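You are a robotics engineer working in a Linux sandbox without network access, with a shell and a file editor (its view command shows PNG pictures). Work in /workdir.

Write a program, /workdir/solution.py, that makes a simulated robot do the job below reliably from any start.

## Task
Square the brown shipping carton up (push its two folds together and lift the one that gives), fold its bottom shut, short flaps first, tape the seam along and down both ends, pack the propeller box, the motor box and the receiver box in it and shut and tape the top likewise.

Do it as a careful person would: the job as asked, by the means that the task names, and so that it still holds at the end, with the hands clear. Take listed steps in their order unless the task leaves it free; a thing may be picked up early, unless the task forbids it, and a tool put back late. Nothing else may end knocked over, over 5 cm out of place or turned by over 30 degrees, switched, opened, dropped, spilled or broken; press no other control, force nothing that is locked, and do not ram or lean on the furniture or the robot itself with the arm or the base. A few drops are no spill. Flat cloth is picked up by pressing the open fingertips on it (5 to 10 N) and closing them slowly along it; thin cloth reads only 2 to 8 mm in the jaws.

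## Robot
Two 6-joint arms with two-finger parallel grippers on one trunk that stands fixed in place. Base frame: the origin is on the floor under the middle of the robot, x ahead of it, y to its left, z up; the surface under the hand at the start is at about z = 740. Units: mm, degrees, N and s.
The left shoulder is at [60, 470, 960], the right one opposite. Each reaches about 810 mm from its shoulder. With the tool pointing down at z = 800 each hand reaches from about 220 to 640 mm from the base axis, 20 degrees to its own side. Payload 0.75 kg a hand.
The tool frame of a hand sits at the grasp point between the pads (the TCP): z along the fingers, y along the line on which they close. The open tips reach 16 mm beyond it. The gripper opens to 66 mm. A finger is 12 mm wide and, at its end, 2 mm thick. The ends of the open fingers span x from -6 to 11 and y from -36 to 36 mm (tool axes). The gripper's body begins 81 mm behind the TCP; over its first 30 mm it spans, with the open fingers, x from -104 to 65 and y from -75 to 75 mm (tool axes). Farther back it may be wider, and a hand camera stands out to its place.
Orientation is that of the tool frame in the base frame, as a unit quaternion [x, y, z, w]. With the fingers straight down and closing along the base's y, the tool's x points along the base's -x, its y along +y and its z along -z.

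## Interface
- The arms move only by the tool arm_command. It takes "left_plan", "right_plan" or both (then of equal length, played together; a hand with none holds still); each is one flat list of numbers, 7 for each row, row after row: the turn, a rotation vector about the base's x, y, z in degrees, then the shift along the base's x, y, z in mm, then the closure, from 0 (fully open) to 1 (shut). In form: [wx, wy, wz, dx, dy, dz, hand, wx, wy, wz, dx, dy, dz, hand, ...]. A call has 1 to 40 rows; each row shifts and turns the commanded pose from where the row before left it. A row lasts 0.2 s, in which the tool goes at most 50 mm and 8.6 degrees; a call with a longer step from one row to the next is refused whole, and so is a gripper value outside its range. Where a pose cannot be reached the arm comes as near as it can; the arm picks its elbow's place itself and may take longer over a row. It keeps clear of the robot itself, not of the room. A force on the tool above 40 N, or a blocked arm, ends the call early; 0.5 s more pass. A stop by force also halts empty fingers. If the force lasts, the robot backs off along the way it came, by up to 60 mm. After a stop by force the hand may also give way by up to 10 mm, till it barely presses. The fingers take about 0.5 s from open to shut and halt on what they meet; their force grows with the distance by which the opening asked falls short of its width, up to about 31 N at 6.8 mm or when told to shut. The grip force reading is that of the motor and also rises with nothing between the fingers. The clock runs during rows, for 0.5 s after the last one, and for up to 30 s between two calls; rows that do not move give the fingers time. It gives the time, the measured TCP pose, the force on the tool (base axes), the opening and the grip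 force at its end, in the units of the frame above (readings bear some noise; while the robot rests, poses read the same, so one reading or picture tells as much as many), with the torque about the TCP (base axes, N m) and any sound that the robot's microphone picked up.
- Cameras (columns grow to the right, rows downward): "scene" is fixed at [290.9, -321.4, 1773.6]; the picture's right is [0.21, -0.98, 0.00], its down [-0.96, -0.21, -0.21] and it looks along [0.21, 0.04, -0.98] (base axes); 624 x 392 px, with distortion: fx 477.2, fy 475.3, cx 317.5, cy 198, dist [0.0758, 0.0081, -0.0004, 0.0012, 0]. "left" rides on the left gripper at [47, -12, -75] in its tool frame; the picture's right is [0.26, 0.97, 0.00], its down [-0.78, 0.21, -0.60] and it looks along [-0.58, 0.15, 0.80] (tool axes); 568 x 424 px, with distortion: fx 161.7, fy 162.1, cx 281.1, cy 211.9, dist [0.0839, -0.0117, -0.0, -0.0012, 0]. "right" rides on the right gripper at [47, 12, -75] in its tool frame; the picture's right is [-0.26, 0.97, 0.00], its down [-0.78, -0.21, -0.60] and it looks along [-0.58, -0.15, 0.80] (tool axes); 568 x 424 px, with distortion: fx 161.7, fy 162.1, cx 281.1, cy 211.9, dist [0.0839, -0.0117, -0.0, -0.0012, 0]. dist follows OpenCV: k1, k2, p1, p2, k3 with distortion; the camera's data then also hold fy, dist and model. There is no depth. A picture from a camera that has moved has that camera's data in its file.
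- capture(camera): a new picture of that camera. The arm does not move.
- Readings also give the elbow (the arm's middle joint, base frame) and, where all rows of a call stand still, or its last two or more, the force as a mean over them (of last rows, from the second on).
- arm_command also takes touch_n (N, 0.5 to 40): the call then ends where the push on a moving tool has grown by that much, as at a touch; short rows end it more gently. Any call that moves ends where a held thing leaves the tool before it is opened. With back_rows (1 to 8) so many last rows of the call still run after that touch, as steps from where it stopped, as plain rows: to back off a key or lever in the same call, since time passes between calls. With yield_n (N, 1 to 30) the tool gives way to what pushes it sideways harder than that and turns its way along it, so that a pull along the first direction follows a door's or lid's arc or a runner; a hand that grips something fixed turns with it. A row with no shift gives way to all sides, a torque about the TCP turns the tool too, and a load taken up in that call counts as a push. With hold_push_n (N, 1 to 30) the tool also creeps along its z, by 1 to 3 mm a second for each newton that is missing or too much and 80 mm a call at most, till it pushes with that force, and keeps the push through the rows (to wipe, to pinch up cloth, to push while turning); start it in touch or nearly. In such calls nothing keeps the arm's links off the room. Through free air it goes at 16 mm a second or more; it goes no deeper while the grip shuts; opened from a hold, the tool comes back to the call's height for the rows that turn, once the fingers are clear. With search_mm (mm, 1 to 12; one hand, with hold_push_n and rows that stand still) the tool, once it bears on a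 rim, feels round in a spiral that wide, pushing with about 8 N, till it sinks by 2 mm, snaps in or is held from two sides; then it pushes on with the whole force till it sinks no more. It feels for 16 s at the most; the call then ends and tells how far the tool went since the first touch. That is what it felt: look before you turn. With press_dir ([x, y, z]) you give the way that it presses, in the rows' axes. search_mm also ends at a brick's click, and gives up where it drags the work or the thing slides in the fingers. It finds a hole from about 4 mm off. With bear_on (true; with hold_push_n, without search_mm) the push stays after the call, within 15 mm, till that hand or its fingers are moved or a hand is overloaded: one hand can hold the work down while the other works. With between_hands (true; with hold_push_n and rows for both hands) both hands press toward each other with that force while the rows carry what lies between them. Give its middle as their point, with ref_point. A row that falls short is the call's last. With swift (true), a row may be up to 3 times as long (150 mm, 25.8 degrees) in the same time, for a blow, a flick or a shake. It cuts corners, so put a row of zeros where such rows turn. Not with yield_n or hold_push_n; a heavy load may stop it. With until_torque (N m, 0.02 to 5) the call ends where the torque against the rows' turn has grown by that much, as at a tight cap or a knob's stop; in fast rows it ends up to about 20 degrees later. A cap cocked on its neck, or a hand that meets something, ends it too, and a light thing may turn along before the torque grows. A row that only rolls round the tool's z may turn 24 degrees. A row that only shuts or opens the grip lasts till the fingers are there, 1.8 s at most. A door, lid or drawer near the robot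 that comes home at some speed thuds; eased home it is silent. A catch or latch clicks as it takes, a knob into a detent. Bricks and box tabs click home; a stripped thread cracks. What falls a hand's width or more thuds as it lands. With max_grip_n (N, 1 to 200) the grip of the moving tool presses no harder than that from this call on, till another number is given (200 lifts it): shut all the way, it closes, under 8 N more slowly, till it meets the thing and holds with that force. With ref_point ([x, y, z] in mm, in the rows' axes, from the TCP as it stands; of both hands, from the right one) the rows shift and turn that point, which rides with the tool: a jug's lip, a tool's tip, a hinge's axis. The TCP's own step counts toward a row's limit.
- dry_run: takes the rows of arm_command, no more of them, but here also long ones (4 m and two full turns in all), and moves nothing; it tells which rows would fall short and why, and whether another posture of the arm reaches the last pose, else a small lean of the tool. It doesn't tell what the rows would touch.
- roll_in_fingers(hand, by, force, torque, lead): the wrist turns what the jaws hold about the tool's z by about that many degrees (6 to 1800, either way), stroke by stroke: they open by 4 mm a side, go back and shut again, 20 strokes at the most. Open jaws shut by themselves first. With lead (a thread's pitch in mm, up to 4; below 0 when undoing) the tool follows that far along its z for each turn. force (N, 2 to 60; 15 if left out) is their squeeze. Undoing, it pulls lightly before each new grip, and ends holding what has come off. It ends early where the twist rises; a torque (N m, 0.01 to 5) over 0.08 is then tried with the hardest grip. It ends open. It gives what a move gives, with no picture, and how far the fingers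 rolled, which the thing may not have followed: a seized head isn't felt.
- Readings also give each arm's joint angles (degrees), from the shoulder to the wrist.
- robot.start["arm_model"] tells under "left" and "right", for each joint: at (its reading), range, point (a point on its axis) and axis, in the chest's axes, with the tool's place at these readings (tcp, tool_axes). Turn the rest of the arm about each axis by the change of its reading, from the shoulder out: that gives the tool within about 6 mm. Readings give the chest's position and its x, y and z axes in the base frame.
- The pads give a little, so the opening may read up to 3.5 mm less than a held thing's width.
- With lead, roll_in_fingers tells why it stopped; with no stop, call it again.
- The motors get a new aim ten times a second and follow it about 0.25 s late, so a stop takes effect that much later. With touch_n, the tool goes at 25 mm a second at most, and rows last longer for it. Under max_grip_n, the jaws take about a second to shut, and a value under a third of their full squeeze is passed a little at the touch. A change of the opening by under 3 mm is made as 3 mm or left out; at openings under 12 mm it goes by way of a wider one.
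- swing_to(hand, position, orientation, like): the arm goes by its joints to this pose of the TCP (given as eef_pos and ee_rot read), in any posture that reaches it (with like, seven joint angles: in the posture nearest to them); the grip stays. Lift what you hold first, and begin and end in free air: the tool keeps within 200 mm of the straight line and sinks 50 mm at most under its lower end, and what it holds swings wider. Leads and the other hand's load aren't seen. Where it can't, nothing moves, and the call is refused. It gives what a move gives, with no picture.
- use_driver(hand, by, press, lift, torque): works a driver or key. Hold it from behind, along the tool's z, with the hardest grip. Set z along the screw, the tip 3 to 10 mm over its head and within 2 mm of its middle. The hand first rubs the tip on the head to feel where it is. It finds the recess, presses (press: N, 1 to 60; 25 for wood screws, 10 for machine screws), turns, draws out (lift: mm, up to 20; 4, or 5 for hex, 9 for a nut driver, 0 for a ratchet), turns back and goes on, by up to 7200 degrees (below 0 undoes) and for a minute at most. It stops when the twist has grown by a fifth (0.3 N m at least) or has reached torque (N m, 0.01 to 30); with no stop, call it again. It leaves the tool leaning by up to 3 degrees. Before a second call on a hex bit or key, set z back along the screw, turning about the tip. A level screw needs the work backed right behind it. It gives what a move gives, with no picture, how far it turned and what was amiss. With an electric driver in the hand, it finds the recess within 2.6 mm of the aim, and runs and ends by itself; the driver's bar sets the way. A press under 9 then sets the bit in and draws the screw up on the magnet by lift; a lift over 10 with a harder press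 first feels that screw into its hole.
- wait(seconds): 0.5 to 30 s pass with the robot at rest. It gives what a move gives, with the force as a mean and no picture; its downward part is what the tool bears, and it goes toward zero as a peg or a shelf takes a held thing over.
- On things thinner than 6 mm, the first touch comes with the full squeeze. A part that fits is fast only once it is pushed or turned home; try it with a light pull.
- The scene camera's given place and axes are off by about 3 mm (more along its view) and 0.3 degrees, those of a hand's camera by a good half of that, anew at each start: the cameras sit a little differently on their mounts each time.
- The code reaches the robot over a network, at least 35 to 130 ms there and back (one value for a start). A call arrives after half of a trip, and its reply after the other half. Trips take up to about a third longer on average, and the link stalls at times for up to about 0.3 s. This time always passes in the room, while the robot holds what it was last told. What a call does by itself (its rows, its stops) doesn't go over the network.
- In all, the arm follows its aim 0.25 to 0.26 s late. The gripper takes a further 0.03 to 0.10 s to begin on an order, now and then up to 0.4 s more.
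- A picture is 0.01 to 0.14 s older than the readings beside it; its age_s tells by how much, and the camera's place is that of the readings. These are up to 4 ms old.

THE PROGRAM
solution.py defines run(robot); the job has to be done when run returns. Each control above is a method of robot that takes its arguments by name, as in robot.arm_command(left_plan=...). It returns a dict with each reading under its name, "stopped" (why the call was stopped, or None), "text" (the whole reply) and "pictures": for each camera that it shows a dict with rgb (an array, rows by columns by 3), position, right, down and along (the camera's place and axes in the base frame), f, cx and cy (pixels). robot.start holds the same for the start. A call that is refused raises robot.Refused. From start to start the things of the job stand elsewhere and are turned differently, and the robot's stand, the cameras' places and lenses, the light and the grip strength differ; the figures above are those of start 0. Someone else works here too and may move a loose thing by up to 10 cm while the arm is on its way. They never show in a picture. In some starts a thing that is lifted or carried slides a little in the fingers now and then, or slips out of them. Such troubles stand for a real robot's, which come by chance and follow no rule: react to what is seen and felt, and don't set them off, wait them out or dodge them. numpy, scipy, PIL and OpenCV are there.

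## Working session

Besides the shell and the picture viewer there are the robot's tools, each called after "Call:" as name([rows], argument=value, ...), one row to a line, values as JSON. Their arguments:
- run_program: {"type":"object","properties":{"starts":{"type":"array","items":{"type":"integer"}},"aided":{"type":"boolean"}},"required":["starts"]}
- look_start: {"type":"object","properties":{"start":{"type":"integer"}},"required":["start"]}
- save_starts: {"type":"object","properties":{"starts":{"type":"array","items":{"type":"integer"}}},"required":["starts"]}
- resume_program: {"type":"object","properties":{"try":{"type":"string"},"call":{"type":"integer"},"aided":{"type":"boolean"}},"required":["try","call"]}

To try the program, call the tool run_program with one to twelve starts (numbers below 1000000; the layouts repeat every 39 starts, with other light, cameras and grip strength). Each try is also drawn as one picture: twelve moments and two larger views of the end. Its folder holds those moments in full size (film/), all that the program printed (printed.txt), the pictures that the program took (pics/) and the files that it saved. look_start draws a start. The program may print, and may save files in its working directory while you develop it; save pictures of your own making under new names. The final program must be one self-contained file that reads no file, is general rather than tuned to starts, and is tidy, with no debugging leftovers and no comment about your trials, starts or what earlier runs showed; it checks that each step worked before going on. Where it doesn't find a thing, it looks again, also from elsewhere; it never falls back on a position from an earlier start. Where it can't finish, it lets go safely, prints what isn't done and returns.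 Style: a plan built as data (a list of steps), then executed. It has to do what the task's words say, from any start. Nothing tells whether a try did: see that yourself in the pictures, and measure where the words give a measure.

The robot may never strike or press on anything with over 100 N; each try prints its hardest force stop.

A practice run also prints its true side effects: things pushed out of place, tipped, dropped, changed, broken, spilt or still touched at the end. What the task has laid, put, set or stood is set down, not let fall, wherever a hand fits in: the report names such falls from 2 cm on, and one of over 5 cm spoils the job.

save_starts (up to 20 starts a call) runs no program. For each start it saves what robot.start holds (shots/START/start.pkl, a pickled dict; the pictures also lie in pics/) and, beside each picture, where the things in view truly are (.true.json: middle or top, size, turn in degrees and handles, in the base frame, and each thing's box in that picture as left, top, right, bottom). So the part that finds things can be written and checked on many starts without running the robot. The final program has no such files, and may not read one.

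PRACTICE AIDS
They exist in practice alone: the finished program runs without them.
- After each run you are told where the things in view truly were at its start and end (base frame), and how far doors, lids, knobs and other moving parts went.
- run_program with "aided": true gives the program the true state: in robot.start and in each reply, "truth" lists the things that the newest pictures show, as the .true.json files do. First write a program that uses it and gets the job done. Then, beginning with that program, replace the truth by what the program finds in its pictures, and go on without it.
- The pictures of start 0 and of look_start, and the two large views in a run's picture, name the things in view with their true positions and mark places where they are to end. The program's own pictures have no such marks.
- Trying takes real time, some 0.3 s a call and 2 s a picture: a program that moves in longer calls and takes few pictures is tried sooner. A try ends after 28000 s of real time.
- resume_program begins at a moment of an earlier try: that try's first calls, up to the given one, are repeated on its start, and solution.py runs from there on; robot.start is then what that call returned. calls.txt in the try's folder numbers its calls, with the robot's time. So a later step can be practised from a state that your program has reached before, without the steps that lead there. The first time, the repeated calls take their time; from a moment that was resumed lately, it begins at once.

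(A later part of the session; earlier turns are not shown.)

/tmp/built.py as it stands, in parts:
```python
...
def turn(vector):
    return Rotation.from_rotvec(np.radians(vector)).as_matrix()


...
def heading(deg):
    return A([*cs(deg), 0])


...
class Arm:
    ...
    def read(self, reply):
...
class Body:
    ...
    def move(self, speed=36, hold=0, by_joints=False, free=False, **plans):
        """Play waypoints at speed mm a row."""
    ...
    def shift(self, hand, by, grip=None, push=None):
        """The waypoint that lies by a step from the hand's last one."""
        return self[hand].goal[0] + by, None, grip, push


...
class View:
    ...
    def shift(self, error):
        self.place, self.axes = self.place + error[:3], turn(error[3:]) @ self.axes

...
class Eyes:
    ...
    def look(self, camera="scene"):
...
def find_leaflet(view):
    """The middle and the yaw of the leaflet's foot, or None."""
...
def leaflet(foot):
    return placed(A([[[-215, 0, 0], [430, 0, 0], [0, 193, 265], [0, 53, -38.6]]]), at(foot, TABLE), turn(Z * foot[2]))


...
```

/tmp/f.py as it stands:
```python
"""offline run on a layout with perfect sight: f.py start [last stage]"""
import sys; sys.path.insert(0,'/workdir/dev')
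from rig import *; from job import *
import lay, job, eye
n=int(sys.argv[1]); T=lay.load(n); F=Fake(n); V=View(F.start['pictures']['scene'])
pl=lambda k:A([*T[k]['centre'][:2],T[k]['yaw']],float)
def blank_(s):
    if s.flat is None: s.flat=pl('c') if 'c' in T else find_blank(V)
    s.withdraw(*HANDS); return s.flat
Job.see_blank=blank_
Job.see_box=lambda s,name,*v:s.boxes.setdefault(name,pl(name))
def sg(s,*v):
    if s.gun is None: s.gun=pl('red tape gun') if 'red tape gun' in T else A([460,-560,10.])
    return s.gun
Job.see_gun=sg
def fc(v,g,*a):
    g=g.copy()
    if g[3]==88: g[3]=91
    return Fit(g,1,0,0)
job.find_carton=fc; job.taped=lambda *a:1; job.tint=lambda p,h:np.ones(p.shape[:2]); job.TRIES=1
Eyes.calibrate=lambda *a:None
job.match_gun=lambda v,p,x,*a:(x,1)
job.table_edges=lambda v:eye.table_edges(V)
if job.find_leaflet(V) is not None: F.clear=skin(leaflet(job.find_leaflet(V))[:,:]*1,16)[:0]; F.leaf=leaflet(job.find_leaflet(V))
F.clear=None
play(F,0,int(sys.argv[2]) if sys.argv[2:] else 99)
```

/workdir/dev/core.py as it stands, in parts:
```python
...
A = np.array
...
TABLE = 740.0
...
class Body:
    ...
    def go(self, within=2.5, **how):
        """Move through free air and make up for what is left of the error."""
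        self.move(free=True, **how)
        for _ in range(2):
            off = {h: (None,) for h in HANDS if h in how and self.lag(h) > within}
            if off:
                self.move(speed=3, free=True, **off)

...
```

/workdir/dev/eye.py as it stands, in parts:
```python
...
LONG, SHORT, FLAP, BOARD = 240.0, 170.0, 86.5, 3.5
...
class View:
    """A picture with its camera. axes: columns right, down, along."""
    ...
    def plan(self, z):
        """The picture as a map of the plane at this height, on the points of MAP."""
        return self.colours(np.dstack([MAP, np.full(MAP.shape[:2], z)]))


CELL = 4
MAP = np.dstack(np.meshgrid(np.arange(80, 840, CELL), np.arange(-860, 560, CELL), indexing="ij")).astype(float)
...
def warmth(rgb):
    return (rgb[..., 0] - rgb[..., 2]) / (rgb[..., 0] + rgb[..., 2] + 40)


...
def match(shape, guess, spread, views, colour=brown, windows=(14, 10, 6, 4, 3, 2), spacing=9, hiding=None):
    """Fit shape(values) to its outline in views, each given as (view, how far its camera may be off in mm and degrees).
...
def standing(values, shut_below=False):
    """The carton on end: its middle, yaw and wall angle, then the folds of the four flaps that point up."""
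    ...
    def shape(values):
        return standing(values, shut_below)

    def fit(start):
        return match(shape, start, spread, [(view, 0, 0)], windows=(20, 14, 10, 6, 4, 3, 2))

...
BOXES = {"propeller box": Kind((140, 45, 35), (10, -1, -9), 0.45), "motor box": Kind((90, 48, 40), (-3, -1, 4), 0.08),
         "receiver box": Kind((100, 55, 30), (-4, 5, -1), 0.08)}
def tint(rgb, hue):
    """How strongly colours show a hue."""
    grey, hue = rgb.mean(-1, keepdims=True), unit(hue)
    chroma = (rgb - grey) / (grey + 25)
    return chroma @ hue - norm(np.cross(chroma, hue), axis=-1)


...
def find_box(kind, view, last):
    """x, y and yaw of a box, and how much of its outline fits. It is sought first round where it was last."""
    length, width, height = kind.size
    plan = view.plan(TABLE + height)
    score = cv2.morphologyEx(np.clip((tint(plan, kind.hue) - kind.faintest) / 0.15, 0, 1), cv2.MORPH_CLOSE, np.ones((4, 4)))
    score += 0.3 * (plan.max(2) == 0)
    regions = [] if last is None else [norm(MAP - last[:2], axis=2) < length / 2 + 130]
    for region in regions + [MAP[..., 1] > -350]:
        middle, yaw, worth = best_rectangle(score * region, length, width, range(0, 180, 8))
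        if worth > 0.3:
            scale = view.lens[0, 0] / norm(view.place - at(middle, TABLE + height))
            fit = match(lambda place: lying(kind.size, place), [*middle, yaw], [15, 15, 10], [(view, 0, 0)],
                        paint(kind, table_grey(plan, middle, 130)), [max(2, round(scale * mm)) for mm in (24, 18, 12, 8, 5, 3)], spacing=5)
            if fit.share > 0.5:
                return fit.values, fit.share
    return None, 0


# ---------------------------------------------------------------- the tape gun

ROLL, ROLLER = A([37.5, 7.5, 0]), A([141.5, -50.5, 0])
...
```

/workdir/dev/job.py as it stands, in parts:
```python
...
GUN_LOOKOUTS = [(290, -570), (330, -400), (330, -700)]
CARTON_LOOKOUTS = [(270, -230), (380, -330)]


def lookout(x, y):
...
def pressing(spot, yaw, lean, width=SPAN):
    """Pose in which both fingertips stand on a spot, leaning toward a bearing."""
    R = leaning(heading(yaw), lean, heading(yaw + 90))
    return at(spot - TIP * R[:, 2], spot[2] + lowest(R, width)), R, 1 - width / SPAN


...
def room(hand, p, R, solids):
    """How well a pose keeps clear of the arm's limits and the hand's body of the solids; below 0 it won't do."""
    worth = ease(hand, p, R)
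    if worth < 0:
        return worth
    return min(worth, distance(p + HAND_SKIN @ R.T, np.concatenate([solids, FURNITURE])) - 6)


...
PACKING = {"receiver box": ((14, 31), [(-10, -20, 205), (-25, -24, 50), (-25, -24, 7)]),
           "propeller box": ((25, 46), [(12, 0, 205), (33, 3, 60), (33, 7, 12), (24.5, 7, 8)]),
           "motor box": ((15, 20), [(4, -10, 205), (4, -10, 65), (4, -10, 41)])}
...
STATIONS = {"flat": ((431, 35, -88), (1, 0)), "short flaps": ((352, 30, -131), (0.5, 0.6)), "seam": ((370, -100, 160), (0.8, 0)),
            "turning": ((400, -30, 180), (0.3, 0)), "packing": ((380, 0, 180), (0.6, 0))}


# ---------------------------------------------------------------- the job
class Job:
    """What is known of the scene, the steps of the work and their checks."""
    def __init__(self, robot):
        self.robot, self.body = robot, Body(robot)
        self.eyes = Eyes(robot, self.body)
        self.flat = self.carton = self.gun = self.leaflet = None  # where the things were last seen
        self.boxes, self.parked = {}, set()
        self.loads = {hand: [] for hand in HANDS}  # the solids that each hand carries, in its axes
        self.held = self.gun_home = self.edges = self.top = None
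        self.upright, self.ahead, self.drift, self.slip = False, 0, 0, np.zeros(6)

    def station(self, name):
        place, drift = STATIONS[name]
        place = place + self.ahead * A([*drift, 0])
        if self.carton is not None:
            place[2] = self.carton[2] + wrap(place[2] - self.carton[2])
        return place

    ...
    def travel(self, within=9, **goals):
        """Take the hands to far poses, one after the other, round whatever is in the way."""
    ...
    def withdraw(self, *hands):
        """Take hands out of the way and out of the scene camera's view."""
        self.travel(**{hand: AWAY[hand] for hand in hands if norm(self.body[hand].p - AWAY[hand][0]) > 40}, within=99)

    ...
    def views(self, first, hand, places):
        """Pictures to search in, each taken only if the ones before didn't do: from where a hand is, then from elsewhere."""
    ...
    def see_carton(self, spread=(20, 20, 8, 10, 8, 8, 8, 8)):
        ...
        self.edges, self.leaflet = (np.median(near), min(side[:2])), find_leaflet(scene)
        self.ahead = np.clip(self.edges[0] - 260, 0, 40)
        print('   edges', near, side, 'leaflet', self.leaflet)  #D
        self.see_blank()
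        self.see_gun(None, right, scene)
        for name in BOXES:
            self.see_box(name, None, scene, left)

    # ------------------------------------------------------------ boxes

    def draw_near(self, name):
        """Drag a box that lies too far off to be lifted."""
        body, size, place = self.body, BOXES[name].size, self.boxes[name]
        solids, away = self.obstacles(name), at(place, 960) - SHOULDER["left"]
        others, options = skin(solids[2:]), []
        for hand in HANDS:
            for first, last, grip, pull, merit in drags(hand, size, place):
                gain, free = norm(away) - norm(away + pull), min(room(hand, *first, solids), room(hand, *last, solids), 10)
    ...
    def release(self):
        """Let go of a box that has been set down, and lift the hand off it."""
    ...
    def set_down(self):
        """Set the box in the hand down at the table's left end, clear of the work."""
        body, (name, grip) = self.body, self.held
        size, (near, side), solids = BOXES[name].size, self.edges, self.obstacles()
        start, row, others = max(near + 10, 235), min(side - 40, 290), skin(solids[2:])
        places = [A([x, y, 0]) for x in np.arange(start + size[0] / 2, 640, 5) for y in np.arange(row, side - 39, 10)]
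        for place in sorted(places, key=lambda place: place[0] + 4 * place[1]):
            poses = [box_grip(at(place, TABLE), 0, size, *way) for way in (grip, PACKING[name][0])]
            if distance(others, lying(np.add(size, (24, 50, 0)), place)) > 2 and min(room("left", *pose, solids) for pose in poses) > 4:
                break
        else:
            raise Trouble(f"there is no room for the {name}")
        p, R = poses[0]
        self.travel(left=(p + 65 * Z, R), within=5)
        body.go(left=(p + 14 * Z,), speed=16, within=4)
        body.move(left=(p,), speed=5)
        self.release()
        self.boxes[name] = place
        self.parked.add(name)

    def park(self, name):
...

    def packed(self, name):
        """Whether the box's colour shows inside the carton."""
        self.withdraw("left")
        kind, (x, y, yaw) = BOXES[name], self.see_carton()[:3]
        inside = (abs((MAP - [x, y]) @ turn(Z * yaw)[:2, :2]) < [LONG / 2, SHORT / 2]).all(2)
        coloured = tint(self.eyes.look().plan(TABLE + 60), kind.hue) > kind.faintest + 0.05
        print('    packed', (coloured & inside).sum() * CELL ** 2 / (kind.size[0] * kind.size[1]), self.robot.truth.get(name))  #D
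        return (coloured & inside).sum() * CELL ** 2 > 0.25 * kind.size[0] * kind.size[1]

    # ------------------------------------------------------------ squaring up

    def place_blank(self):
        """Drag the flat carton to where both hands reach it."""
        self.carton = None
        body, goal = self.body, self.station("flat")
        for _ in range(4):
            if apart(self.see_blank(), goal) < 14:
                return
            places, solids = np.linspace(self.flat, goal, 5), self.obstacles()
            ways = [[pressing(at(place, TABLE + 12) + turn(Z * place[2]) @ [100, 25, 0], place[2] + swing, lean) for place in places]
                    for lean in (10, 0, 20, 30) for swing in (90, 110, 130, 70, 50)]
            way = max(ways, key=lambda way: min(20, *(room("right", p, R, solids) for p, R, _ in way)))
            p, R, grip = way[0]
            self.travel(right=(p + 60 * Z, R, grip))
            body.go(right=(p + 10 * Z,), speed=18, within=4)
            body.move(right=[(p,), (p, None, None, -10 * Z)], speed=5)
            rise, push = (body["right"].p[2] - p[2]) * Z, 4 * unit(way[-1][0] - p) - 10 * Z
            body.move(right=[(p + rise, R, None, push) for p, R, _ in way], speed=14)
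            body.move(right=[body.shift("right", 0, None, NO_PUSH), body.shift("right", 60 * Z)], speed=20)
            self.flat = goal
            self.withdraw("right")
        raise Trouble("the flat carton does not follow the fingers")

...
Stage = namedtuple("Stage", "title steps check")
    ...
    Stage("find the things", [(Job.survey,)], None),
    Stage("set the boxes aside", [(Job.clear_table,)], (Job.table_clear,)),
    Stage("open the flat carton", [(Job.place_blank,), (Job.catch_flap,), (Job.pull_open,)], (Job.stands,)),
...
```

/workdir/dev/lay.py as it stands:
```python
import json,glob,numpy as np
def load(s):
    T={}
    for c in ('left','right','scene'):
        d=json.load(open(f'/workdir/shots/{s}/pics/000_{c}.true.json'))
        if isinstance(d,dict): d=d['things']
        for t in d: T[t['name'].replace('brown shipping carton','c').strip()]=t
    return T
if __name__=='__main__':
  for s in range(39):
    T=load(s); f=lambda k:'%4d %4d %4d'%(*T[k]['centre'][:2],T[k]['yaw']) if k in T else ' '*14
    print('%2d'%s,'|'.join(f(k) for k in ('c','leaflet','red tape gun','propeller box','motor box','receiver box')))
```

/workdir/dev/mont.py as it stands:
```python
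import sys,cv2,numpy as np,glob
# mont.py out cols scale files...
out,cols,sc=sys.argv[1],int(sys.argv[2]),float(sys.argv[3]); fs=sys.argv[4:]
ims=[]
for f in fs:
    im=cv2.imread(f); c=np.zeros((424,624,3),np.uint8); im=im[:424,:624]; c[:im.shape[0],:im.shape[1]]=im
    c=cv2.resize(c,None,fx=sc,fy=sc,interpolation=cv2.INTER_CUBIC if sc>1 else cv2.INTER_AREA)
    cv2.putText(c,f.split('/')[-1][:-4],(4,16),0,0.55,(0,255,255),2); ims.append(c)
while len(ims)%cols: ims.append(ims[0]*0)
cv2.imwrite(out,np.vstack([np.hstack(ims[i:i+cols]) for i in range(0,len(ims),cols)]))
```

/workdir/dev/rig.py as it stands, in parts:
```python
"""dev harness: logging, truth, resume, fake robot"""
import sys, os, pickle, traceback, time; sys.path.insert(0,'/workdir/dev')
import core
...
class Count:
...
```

View /workdir/v/a.png

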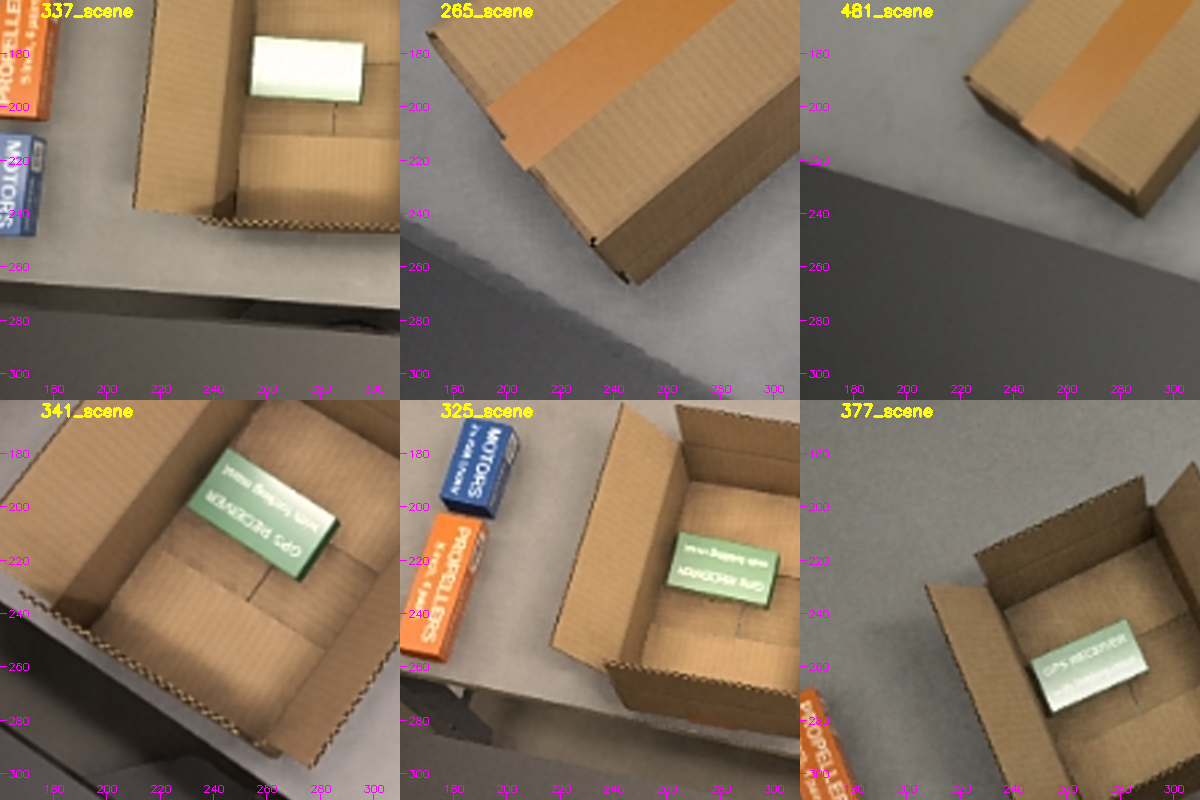

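```bash
cd /workdir; python3 - <<'E'
s=open('dev/job.py').read()
a=s.index('    def packed(self, name):'); b=s.index('    # ------------------------------------------------------------ squaring up')
s=s[:a]+'''    def packed(self, name):
        self.withdraw("left")
        place = self.see_carton()
        return any(shows_inside(view, BOXES[name], place, PACKING[name][1][-1]) for view in self.views(None, "left", INSIDE_LOOKOUTS))

'''+s[b:]
s=s.replace('CARTON_LOOKOUTS = [(270, -230), (380, -330)]\n','CARTON_LOOKOUTS = [(270, -230), (380, -330)]\nINSIDE_LOOKOUTS = [(340, 40), (400, 0)]\n')
open('dev/job.py','w').write(s)
s=open('dev/eye.py').read()
s=s.replace('''# ---------------------------------------------------------------- the tape gun
''','''def shows_inside(view, kind, place, spot):
    """Whether a box shows in the carton: by its colour or, under glare, as something unlike card on the spot meant for it."""
    plan, (length, width, height) = view.plan(TABLE + spot[2] + kind.size[2]), kind.size
    local = (MAP - place[:2]) @ turn(Z * place[2])[:2, :2]
    inside, under = (abs(local) < [LONG / 2, SHORT / 2]).all(2), (abs(local - spot[:2]) < [width / 2 - 6, length / 2 - 6]).all(2)
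    coloured = tint(plan, kind.hue) > kind.faintest + 0.05
    glaring = (plan.min(2) > 60) & ((warmth(plan) < 0.1) | (plan.min(2) > 1.4 * np.median(plan.min(2)[inside])))
    print('    inside', round((coloured & inside).sum() * CELL ** 2 / (length * width), 2), round((coloured | glaring)[under].mean(), 2))  #D
    return (coloured & inside).sum() * CELL ** 2 > 0.3 * length * width or (coloured | glaring)[under].mean() > 0.7


# ---------------------------------------------------------------- the tape gun
''')
s=s.replace("plan, (length, width, height) = view.plan(TABLE + spot[2] + kind.size[2]), kind.size\n","length, width, height = kind.size\n    plan = view.plan(TABLE + spot[2] + height)\n")
open('dev/eye.py','w').write(s)
E
cat > dev/pics.py <<'E'
import sys,json,glob; sys.path.insert(0,'/workdir/dev')
from rig import *; from job import *
def load(f):
    d=json.load(open(f[:-4]+'.json')); d['rgb']=cv2.imread(f)[:,:,::-1]; return View(d)
E
cat > /tmp/t.py <<'E'
import sys; sys.path.insert(0,'/workdir/dev')
from pics import *
import io,contextlib
for run,fs in {'9':['263','284','292','314'],'14':['286','297','317','336','355'],'12':[],'31':[],'3':[],'23':[]}.items():
    al=sorted(glob.glob(f'/workdir/runs/081_start{run}/pics/*scene.png'))
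    al=[f for f in al if 275<int(f.split('/')[-1][:3])<360]
    for f in al:
        v=load(f); fit=match(lambda x:standing(x,True),A([382,3,180,92,-30,0,-30,0.]),(20,20,8,10,8,8,8,8),[(v,0,0)],windows=(20,14,10,6,4,3,2))
        if fit.share<0.7: continue
        o=io.StringIO()
        with contextlib.redirect_stdout(o): r=[bool(shows_inside(v,BOXES[n],fit.values,PACKING[n][1][-1])) for n in PACKING]
        print(run,f[-13:-10],r,o.getvalue().replace('\n','').replace('inside',''))
E
python3 /tmp/t.py; grep -B8 -A12 "fingers missed" runs/081_start23/log.txt | cut -c1-130;  grep -B5 -A12 "left the tool" runs/081_start31/log.txt | cut -c1-130
```

```text
9 292 [False, False, False]      0.0 0.0     0.0 0.0     0.0 0.0
9 313 [True, False, True]      0.0 1.0     0.0 0.0     0.0 0.77
9 314 [True, False, True]      0.0 1.0     0.0 0.0     0.0 0.77
9 315 [True, False, True]      0.0 1.0     0.0 0.0     0.0 0.77
9 328 [True, False, True]      0.0 1.0     0.0 0.0     0.0 0.77
9 329 [True, False, True]      0.0 1.0     0.0 0.0     0.0 0.77
9 336 [True, False, True]      0.0 1.0     0.0 0.0     0.0 0.78
9 337 [True, False, True]      0.0 1.0     0.0 0.0     0.0 0.78
14 297 [False, False, False]      0.0 0.0     0.0 0.0     0.0 0.0
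14 316 [True, False, True]      0.92 1.0     0.0 0.0     0.0 0.83
14 317 [True, False, True]      0.92 1.0     0.0 0.0     0.0 0.83
14 335 [True, True, False]      0.79 1.0     0.77 0.97     0.0 0.61
14 336 [True, True, False]      0.79 1.0     0.76 0.96     0.0 0.61
14 354 [False, True, True]      0.26 0.52     0.42 0.67     1.09 1.0
14 355 [False, True, True]      0.26 0.52     0.42 0.66     1.09 1.0
12 300 [False, False, False]      0.0 0.0     0.0 0.0     0.0 0.0
12 317 [True, False, True]      0.81 1.0     0.0 0.04     0.0 0.92
12 318 [True, False, True]      0.82 1.0     0.0 0.04     0.0 0.93
12 336 [True, True, True]      0.73 1.0     0.77 1.0     0.0 0.78
12 337 [True, True, True]      0.73 1.0     0.77 0.99     0.0 0.78
12 353 [False, True, True]      0.15 0.62     0.51 0.73     1.05 1.0
12 354 [False, True, True]      0.15 0.61     0.51 0.73     1.06 1.0
31 288 [False, False, False]      0.0 0.0     0.0 0.0     0.0 0.0
31 306 [False, False, False]      0.0 0.0     0.0 0.0     0.0 0.0
31 307 [False, False, False]      0.0 0.0     0.0 0.0     0.0 0.0
31 308 [False, False, False]      0.0 0.0     0.0 0.0     0.0 0.0
31 327 [True, False, True]      0.23 1.0     0.0 0.0     0.0 0.78
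31 328 [True, False, True]      0.22 1.0     0.0 0.0     0.0 0.78
31 329 [True, False, True]      0.23 1.0     0.0 0.0     0.0 0.78
31 340 [True, False, True]      0.22 1.0     0.0 0.0     0.0 0.78
31 341 [True, False, True]      0.23 1.0     0.0 0.0     0.0 0.78
3 282 [False, False, False]      0.0 0.0     0.0 0.0     0.0 0.0
3 301 [True, False, True]      0.11 1.0     0.0 0.02     0.0 0.89
3 302 [True, False, True]      0.12 1.0     0.0 0.03     0.0 0.89
3 303 [True, False, True]      0.13 1.0     0.0 0.03     0.0 0.89
3 316 [True, False, True]      0.1 1.0     0.0 0.03     0.0 0.89
3 317 [True, False, True]      0.13 1.0     0.0 0.02     0.0 0.89
3 324 [True, False, True]      0.1 1.0     0.0 0.03     0.0 0.89
3 325 [True, False, True]      0.11 1.0     0.0 0.03     0.0 0.89
23 322 [False, False, False]      0.0 0.0     0.0 0.0     0.0 0.0
23 341 [True, False, True]      0.0 1.0     0.0 0.0     0.0 0.84
23 342 [True, False, True]      0.0 1.0     0.0 0.0     0.0 0.84
23 343 [True, False, True]      0.0 1.0     0.0 0.0     0.0 0.84
23 358 [True, False, True]      0.0 1.0     0.0 0.0     0.0 0.84
23 359 [True, False, True]      0.0 1.0     0.0 0.0     0.0 0.84
   box receiver box [540.9  25.7  72.3] 0.92 [[540.0, 30.0, 755.0], -108.0]
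#### 2 set the boxes aside
== clear_table
[25 41s]  L p[341 152 839] e[-3 -2 -3] r[0 0 0] F[-6 6 1] w66
   box motor box [344.3 154.6  56.6] 0.93 [[343.0, 157.0, 760.0], 57.0]
[27 43s]  L p[343 154 801] e[-1 -1 -1] r[0 0 0] F[2 0 4] w66
[28 44s]  L p[344 155 772] e[0 1 0] r[0 0 0] F[0 -1 4] w66
[29 45s]  L p[345 156 771] e[0 1 -1] r[0 0 0] F[-1 2 3] w0
set the boxes aside: the fingers missed the motor box
[30 46s]  L p[344 156 770] e[0 0 -1] r[0 0 0] F[2 -1 3] w22
[31 49s]  L p[347 159 843] e[0 0 -2] r[0 0 0] F[0 0 -6] w22
[32 50s]  R p[236 -440 1050] e[0 1 0] r[0 0 0] F[5 0 2] w66
[33 52s]  R p[232 -439 1125] e[-1 1 0] r[0 1 0] F[-2 0 -6] w66
[34 57s]  L p[239 441 1054] e[-1 1 4] r[0 -1 0] F[4 -2 3] w22
[35 58s]  R p[241 -442 1052] e[1 -2 2] r[0 0 0] F[4 0 5] w66
== table_clear
   box propeller box [389.9  28.   12.1] 1.0 [[389.0, 32.0, 757.0], -167.0]
   box motor box [414.1 131.3  54.5] 0.88 [[412.0, 134.0, 760.0], 55.0]
   box receiver box [540.8  25.8  72.2] 0.95 [[540.0, 30.0, 755.0], -108.0]
== clear_table
[39 64s]  L p[412 133 837] e[-2 2 -5] r[0 1 0] F[-8 6 2] w66
[258 472s]  L p[603 290 798] e[0 -2 6] r[0 0 0] F[0 -1 4] w66
[259 473s]  L p[605 292 794] e[2 -1 2] r[0 -1 0] F[-12 3 2] w66
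[260 474s]  L p[601 291 791] e[-2 -1 -1] r[0 0 0] F[2 -1 2] w66
[261 475s]  L p[602 293 762] e[-1 1 0] r[0 0 0] F[-8 2 3] w66
[262 476s]  L p[604 291 762] e[1 -1 0] r[0 0 0] F[-7 2 1] w53
[263 478s] stopped in row 4 (left hand): the held thing left the tool;  L p[604 294 825] e[0 0 0] r[0 0 0] F[-3 1 -1] w0
pack the receiver box: stopped in row 4 (left hand): the held thing left the tool; the commanded pose is now the measured one
[264 479s]  L p[604 293 826] e[0 -1 0] r[0 0 0] F[6 -2 -4] w22
[265 482s]  L p[602 293 906] e[4 -1 6] r[-1 -1 0] F[3 0 -6] w22
[266 483s]  R p[236 -441 1053] e[0 0 1] r[0 0 0] F[-1 -1 -5] w66
[267 485s]  R p[233 -441 1129] e[1 0 2] r[0 0 0] F[-3 -1 -6] w66
[268 489s]  L p[243 439 1066] e[3 -1 16] r[-1 -2 0] F[4 -2 2] w22
[269 490s]  R p[242 -440 1057] e[2 0 7] r[0 -1 0] F[4 0 4] w66
== packed receiver box
   carton [ 384.9    2.6 -180.2   92.2  -29.3    7.8  -31.     1. ] 0.94
    packed 0.0 {'name': 'receiver box', 'centre': [575.0, 290.0, 755.0], 'size': [100.0, 55.0, 30.0], 'yaw': 180.0, 'tilt': 0, 'fo
== slide packing
== pack receiver box
   box receiver box [576.3 290.6  -0.5] 0.86 [[575.0, 290.0, 755.0], 180.0]
```

```bash
cd /workdir; python3 - <<'E'
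s=open('dev/job.py').read()
a=s.index('    def packed(self, name):'); b=s.index('    # ------------------------------------------------------------ squaring up')
s=s[:a]+'''    def packed(self, name):
        """Whether the box shows in the carton: by its colour or, under glare, as a patch where it was let go."""
        self.withdraw("left")
        place = self.see_carton()
        shares = (inside_shares(view, BOXES[name], place, PACKING[name][1][-1]) for view in self.views(None, "left", INSIDE_LOOKOUTS))
        return any(coloured > 0.3 or (name == self.put and covered > 0.7) for coloured, covered in shares)

'''+s[b:]
s=s.replace('''        self.release()
        body.move(left=way[0], speed=20)
''','''        self.release()
        self.put = name
        body.move(left=way[0], speed=20)
''')
s=s.replace("self.held = self.gun_home =","self.held = self.put = self.gun_home =")
open('dev/job.py','w').write(s)
s=open('dev/eye.py').read()
s=s.replace('''def shows_inside(view, kind, place, spot):
    """Whether a box shows in the carton: by its colour or, under glare, as something unlike card on the spot meant for it."""''','''def inside_shares(view, kind, place, spot):
    """How much of a box's top shows in the carton by its colour, and how much of the spot meant for it is not bare card."""''')
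s=s.replace("    return (coloured & inside).sum() * CELL ** 2 > 0.3 * length * width or (coloured | glaring)[under].mean() > 0.7","    return (coloured & inside).sum() * CELL ** 2 / (length * width), (coloured | glaring)[under].mean()")
open('dev/eye.py','w').write(s)
s=open('/tmp/f.py').read().replace("job.tint=lambda p,h:np.ones(p.shape[:2])","job.inside_shares=lambda *a:(1,1)")
open('/tmp/f.py','w').write(s)
E
cat > /tmp/all.sh <<'E'
echo ${S:-$(seq 0 38)} | tr " " "\n" | xargs -P2 -I{} sh -c "python3 /tmp/f.py {} $1 > /tmp/f{}.txt 2>&1"
for s in ${S:-$(seq 0 38)}; do awk -v s=$s '/^==/{st=$2} / hh /{ if($2<hh||!n){hh=$2;hs=st}; if($4<pl||!n){pl=$4;ps=st}; if($8<th||!n){th=$8;ts=st}; n++} /^[a-z].*: |Error/{e=$0; es=st} /^\[/{t=$2} END{print s, "hh",hh,hs,"plat",pl,ps,"leaf",th,ts,t,es,e}' /tmp/f$s.txt; done | cut -c1-170
E
time sh /tmp/all.sh
```

```text
0 hh 7 pull_open plat 13 tape leaf 35 return_gun 797s]  
1 hh 11 pull_open plat 13 tape leaf 56 clear_table 739s]  
2 hh 11 pull_open plat 13 tape leaf 36 tape 735s]  
3 hh 6 pull_open plat 13 tape leaf 104 tape 738s]  
4 hh 11 pull_open plat 13 tape leaf 41 clear_table 739s]  
5 hh 11 pull_open plat 13 tape leaf -4 tape 740s]  
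6 hh 11 pull_open plat 13 tape leaf 134 return_gun 740s]  
7 hh 11 pull_open plat 13 tape leaf 28 tape 736s]  
8 hh 11 pull_open plat 13 tape leaf 120 return_gun 737s]  
9 hh 11 pull_open plat 6 return_gun leaf 95 tape 734s]  
10 hh 11 pull_open plat 13 tape leaf 89 tape 739s]  
11 hh 11 pull_open plat 13 tape leaf 99 tape 731s]  
12 hh 11 pull_open plat 13 tape leaf 38 tape 745s]  
13 hh 11 pull_open plat 13 tape leaf 130 tape 754s]  
14 hh 11 pull_open plat -27 return_gun leaf 55 tape 746s]  
15 hh 11 pull_open plat 13 tape leaf 109 tape 733s]  
16 hh 6 pull_open plat 13 tape leaf 130 tape 752s]  
17 hh 6 pull_open plat 13 tape leaf 136 tape 731s]  
18 hh 11 pull_open plat 13 tape leaf 88 tape 758s]  
19 hh 11 pull_open plat 13 tape leaf 67 tape 781s]  
20 hh 11 pull_open plat 13 tape leaf 93 tape 737s]  
21 hh 11 pull_open plat 13 tape leaf 97 clear_table 740s]  
22 hh 11 pull_open plat 11 clear_table leaf -30 tape 747s]  
23 hh 11 pull_open plat 13 tape leaf 133 clear_table 755s]  
24 hh 11 pull_open plat 13 tape leaf 45 tape 745s]  
25 hh 11 pull_open plat 13 tape leaf 82 tape 725s]  
26 hh 11 pull_open plat 13 tape leaf 101 tape 724s]  
27 hh 11 pull_open plat 13 tape leaf 105 tape 757s]  
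28 hh 11 pull_open plat 13 tape leaf 64 return_gun 742s]  
29 hh 11 pull_open plat 13 tape leaf 138 tape 760s]  
30 hh 11 pull_open plat 13 tape leaf 57 clear_table 757s]  
31 hh 11 pull_open plat 13 tape leaf 109 tape 732s]  
32 hh 11 pull_open plat 13 tape leaf 90 place_blank 727s]  
33 hh 11 pull_open plat 13 tape leaf 86 tape 732s]  
34 hh 11 pull_open plat 13 tape leaf -7 return_gun 723s]  
35 hh 11 pull_open plat 13 tape leaf 47 clear_table 742s]  
36 hh 7 pull_open plat 13 tape leaf 114 tape 772s]  
37 hh 11 pull_open plat 13 tape leaf 92 tape 754s]  
38 hh 11 pull_open plat 13 tape leaf 23 return_gun 774s]  
real	4m46.867s
user	9m10.509s
sys	0m7.238s
```

```bash
cd /workdir; grep -H edges /tmp/f{22,5,34,38,7,2,0,12,14}.txt | cut -c1-120; for s in 22 5 34; do awk '/^==/{st=$2} / hh /{ if($8<30) print st, $0}' /tmp/f$s.txt | cut -c1-110; echo; done
```

```text
/tmp/f22.txt:   edges [200. 200. 200.] [400. 400. 400.] leaflet [ 510. -144.  -87.]
/tmp/f5.txt:   edges [204. 204. 204.] [356. 356. 356.] leaflet [ 542. -264.  -91.]
/tmp/f34.txt:   edges [252. 252. 252.] [400. 400. 400.] leaflet [ 654. -272.  -95.]
/tmp/f38.txt:   edges [252. 252. 252.] [304. 304. 304.] leaflet [ 694. -372.  -95.]
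/tmp/f7.txt:   edges [200. 200. 200.] [400. 400. 400.] leaflet [ 582. -168.  -81.]
/tmp/f2.txt:   edges [196. 196. 196.] [400. 400. 400.] leaflet [ 598. -140.  -99.]
/tmp/f0.txt:   edges [292. 292. 292.] [304. 304. 304.] leaflet [ 686. -364.  -89.]
/tmp/f12.txt:   edges [192. 192. 192.] [400. 400. 400.] leaflet [602. -96. -95.]
/tmp/f14.txt:   edges [200. 200. 200.] [364. 364. 364.] leaflet [ 618. -288.  -89.]
place_blank         hh 472 plat 80 tab 19 thing 16 r[46 52 69 -1 51  4] q6>26
place_blank         hh 441 plat 193 tab 23 thing 17 r[46 45 67 -1 58  4] q6>51
catch_flap         hh 26 plat 22 tab -5 thing 19 l[-55  59  65   0  21   0] q6>20 r[ 62  27 121 -59  26  22] q
catch_flap         hh 28 plat 23 tab -6 thing 25 l[-56  59  65   0  21   0] q6>21 r[ 60  27 120 -58  26  19] q
catch_flap         hh 31 plat 39 tab -6 thing 27 l[-56  59  65   0  21   0] q6>21 r[ 60  24 120 -54  27  14] q
catch_flap         hh 34 plat 42 tab -7 thing 29 l[-57  59  65   0  21   0] q6>21 r[ 59  21 118 -48  29   7] q
tape         hh 172 plat 99 tab 173 thing 21 r[ 24  25  60  29  67 -51] q6>67
tape         hh 160 plat 99 tab 173 thing 27 r[ 25  22  63  29  65 -51] q6>65
tape         hh 175 plat 81 tab 88 thing -30 r[ 24  25  75  34  53 -61] q6>53
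tape         hh 163 plat 81 tab 88 thing -25 r[ 25  24  78  34  52 -61] q6>51
tape         hh 136 plat 81 tab 88 thing -9 r[ 28  22  81  35  51 -59] q6>51
tape         hh 134 plat 81 tab 88 thing 7 r[ 30  17  85  32  48 -58] q6>48
tape         hh 123 plat 81 tab 88 thing 25 r[ 34  10  92  23  41 -54] q6>40

tape         hh 175 plat 81 tab 88 thing -4 r[ 24  25  75  34  53 -61] q6>53
tape         hh 163 plat 81 tab 88 thing 1 r[ 25  24  78  34  52 -61] q6>51
tape         hh 136 plat 81 tab 88 thing 18 r[ 28  22  81  35  51 -59] q6>51

take_gun         hh 486 plat 99 tab 40 thing 0 r[-29  21  94  65  54  81] q6>39
return_gun         hh 528 plat 179 tab 22 thing -7 r[-31  39 101  56  39  70] q6>38
take_gun         hh 493 plat 81 tab 40 thing 0 r[-29  21  94  65  54  81] q6>39
return_gun         hh 537 plat 163 tab 22 thing -7 r[-31  39 101  56  39  70] q6>38
```

```bash
cd /workdir; python3 dev/mont.py v/a.png 2 1 shots/22/pics/*scene.png shots/5/pics/*scene.png shots/34/pics/*scene.png shots/22/pics/*right.png
```

```text
(no output)
```

View /workdir/v/a.png

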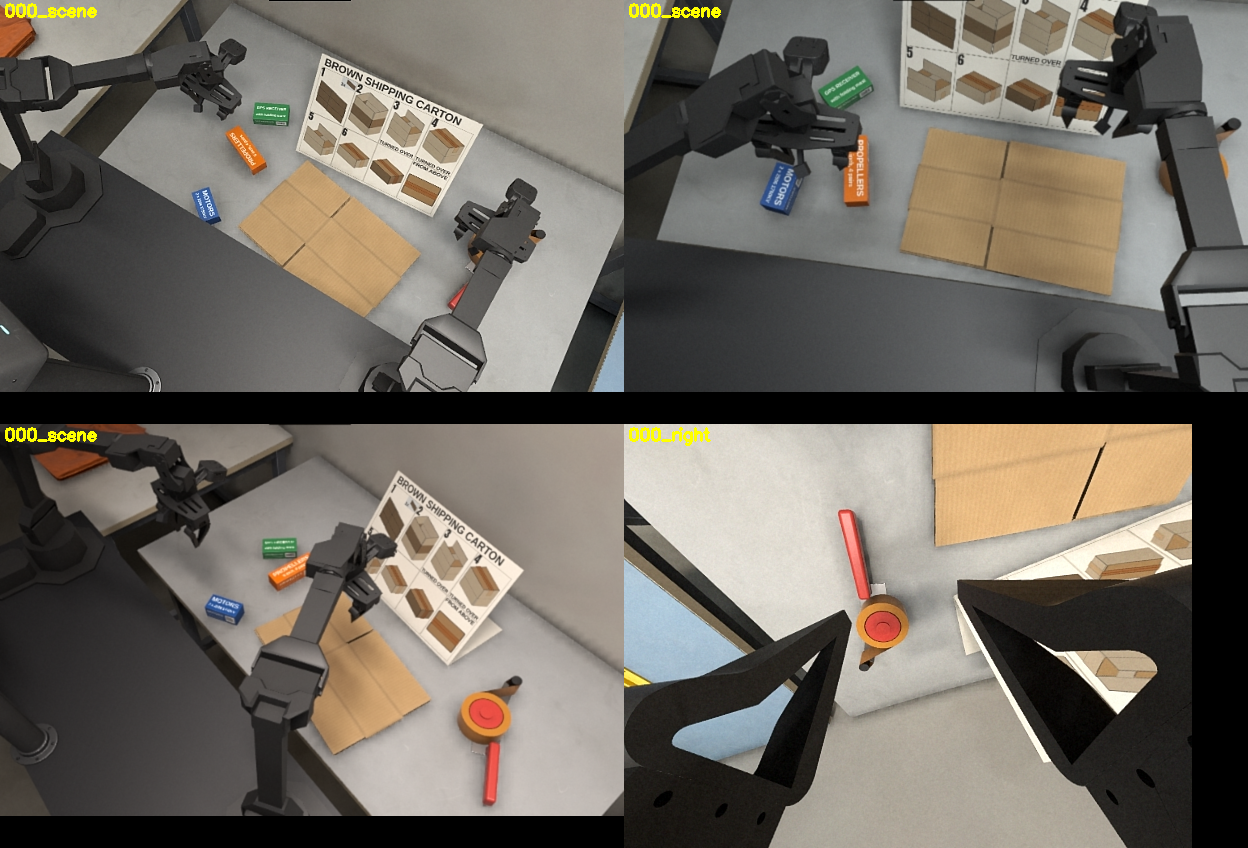

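```bash
cd /workdir; grep -H edges runs/081*/log.txt runs/07[56]*/log.txt| cut -c1-120; python3 - <<'E'
s=open('dev/job.py').read()
s=s.replace('''    # ------------------------------------------------------------ boxes
''','''    def cramped(self):
        """By how much the leaflet's foot stands nearer than the flat carton's far edge will lie."""
        if self.leaflet is None:
            return 0
        foot = at(self.leaflet, 0) + np.outer(np.linspace(-215, 215, 44), heading(self.leaflet[2]))
        return max(0, STATIONS["flat"][0][0] + self.ahead + 144 - foot[foot[:, 1] > -260, 0].min(initial=999))

    def make_room(self):
        """Ease the leaflet back, by well under 5 cm and only once, where it leaves too little room."""
        body, way = self.body, min(self.cramped() - 8, NUDGE - self.nudged)
        if way > 6:
            back = heading(self.leaflet[2] + 90)
            p, R, grip = pressing(at(self.leaflet, TABLE + 22) + 12 * back, self.leaflet[2] + 90, 20)
            self.travel(right=(p - 20 * back + 40 * Z, R, grip), within=5)
            body.go(right=(p - 12 * back,), speed=12)
            self.nudged += way
            body.move(right=(p + way * back,), speed=5)
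            body.move(right=body.shift("right", 40 * Z - 20 * back), speed=15)
            self.leaflet[:2] += way * back[:2]
            self.withdraw("right")
            seen = find_leaflet(self.eyes.look())
            print('   leaflet', self.leaflet, seen, self.robot.truth.get('leaflet'))  #D
            if seen is not None:
                self.leaflet = seen

    def roomy(self):
        return self.cramped() < 40

    # ------------------------------------------------------------ boxes
''')
s=s.replace('''        body, goal = self.body, self.station("flat")
''','''        body, goal = self.body, self.station("flat") - min(self.cramped(), 22) * X
''')
s=s.replace("self.upright, self.ahead, self.drift, self.slip = False, 0, 0, np.zeros(6)","self.upright, self.ahead, self.nudged, self.drift, self.slip = False, 0, 0, 0, np.zeros(6)")
s=s.replace('''"packing": ((380, 0, 180), (0.6, 0))}
''','''"packing": ((380, 0, 180), (0.6, 0))}
NUDGE = 40
''')
s=s.replace('''    Stage("set the boxes aside",''','''    Stage("make room", [(Job.make_room,)], (Job.roomy,)),
    Stage("set the boxes aside",''')
open('dev/job.py','w').write(s)
s=open('/tmp/f.py').read()
s=s.replace("F.clear=None\n","""F.clear=None
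_fl=job.find_leaflet
def fl(v):
    j=Count.job
    if j.nudged: F.leaf=leaflet(j.leaflet); return j.leaflet
    return _fl(V)
job.find_leaflet=fl
""")
open('/tmp/f.py','w').write(s)
E
S="22 5 7 2" sh /tmp/all.sh; for s in 22 5 7 2; do grep leaflet /tmp/f$s.txt; awk '/^==/{st=$2} / hh /{ if($8<20||$4<12) print st, $0}' /tmp/f$s.txt | cut -c1-110; echo; done
```

```text
runs/081_start12/log.txt:   edges [196. 200. 196.] [400. 400. 400.] leaflet [ 590. -272.  -93.]
runs/081_start14/log.txt:   edges [192. 192. 192.] [352. 352. 400.] leaflet [ 610. -296.  -89.]
runs/081_start23/log.txt:   edges [248. 248. 244.] [400. 400. 400.] leaflet [ 714. -252.  -91.]
runs/081_start3/log.txt:   edges [308. 252. 244.] [400. 400. 400.] leaflet [ 718. -192.  -91.]
runs/081_start31/log.txt:   edges [252. 252. 252.] [400. 400. 400.] leaflet [ 686. -204.  -93.]
runs/081_start9/log.txt:   edges [200. 200. 196.] [400. 400. 400.] leaflet [ 666. -188.  -91.]
runs/076_start12/log.txt:   edges [196. 200. 196.] [400. 400. 400.] leaflet [ 590. -280.  -93.]
runs/076_start14/log.txt:   edges [192. 192. 192.] [352. 352. 400.] leaflet [ 610. -296.  -89.]
runs/076_start31/log.txt:   edges [252. 252. 252.] [400. 400. 400.] leaflet [ 686. -212.  -93.]
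runs/076_start9/log.txt:   edges [200. 200. 196.] [400. 400. 400.] leaflet [ 666. -188.  -91.]
22 hh 12 catch_flap plat 0 catch_flap leaf -30 make_room 759s]  
5 hh 12 catch_flap plat 13 tape leaf -18 make_room 751s]  
7 hh 12 catch_flap plat 13 tape leaf -13 make_room 749s]  
2 hh 11 pull_open plat 13 tape leaf 36 tape 735s]  
   edges [200. 200. 200.] [400. 400. 400.] leaflet [ 510. -144.  -87.]
   leaflet [ 549.9 -141.9  -87. ] [ 549.9 -141.9  -87. ] None
make_room         hh 513 plat 221 tab 47 thing 12 r[ 41  43  82 -19  41  50] q6>41
make_room         hh 524 plat 225 tab 47 thing -30 r[ 37  51  66 -15  47  43] q6>42
make_room         hh 520 plat 225 tab 61 thing -17 r[ 38  44  72 -15  49  44] q6>48
clear_table         hh 624 plat 11 tab 35 thing 999 l[ -54   16  148   95   24 -146] q6>24
clear_table         hh 628 plat 11 tab 35 thing 999 l[ -54   16  148   95   24 -146] q6>24
catch_flap         hh 26 plat 3 tab 29 thing 88 l[-57  55  63   0  27   0] q6>27 r[ 66  24 123 -58  27  23] q6
catch_flap         hh 26 plat 0 tab -1 thing 68 l[-57  58  64   0  27   0] q6>26 r[ 66  26 124 -60  26  27] q6
catch_flap         hh 23 plat 1 tab -2 thing 75 l[-58  58  64   0  27   0] q6>28 r[ 63  26 122 -59  26  24] q6
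tape         hh 175 plat 81 tab 88 thing 3 r[ 24  25  75  34  53 -61] q6>53
tape         hh 163 plat 81 tab 88 thing 8 r[ 25  24  78  34  52 -61] q6>51

   edges [204. 204. 204.] [356. 356. 356.] leaflet [ 542. -264.  -91.]
   leaflet [ 566.9 -264.4  -91. ] [ 566.9 -264.4  -91. ] {'name': 'leaflet', 'centre': [635.0, -267.0, 873.0], 'size': [420.0, 193.0, 265.0], 'yaw': -91.0, 'tilt': 0, 'foot_top_z': [740.0, 1005.0], 'box': [275, -2, 526, 136]}
make_room         hh 626 plat 225 tab 47 thing 12 r[ 27  37  93 -17  33  41] q6>33
make_room         hh 637 plat 225 tab 47 thing -18 r[ 25  42  83 -14  37  36] q6>34
make_room         hh 632 plat 225 tab 61 thing -5 r[ 26  35  88 -14  40  36] q6>38
tape         hh 175 plat 81 tab 88 thing 16 r[ 24  25  75  34  53 -61] q6>53

   edges [200. 200. 200.] [400. 400. 400.] leaflet [ 582. -168.  -81.]
   leaflet [ 600.4 -165.1  -81. ] [ 600.4 -165.1  -81. ] None
make_room         hh 567 plat 225 tab 47 thing 12 r[ 33  50  67 -11  45  31] q6>44
make_room         hh 578 plat 225 tab 47 thing -13 r[ 32  57  55 -10  51  28] q6>46
make_room         hh 569 plat 225 tab 61 thing 0 r[ 32  48  62 -10  51  28] q6>51

   edges [196. 196. 196.] [400. 400. 400.] leaflet [ 598. -140.  -99.]
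```

```bash
cd /workdir; sed -i 's/^NUDGE = 40/NUDGE = 42/; s/min(self.cramped(), 22) \* X/min(self.cramped(), 18) * X/' dev/job.py; cat > dev/S <<'E'
#!/bin/bash
# summary of a batch: S 082
for d in /workdir/runs/$1*; do echo "== $(basename $d): $(grep -E '^(FAILED|ALL|CRASH)' $d/log.txt) $(grep -E '^\[[0-9]' $d/log.txt | tail -1 | cut -d']' -f1) $(grep -E '^    sealed' $d/log.txt | sed -E 's/np.float64//g; s/\].*//; s/[()]//g; s/(\.[0-9][0-9])[0-9]*/\1/g' | tr -d '\n' | sed 's/ *sealed//g') $(grep -E '^    inside' $d/log.txt | sed 's/    inside//' | tr '\n' ';')"; grep -E "^[a-z].*: |Error" $d/log.txt | cut -c1-130 | sed 's/^/     /'; done
E
chmod +x dev/S
```

```text
(no output)
```

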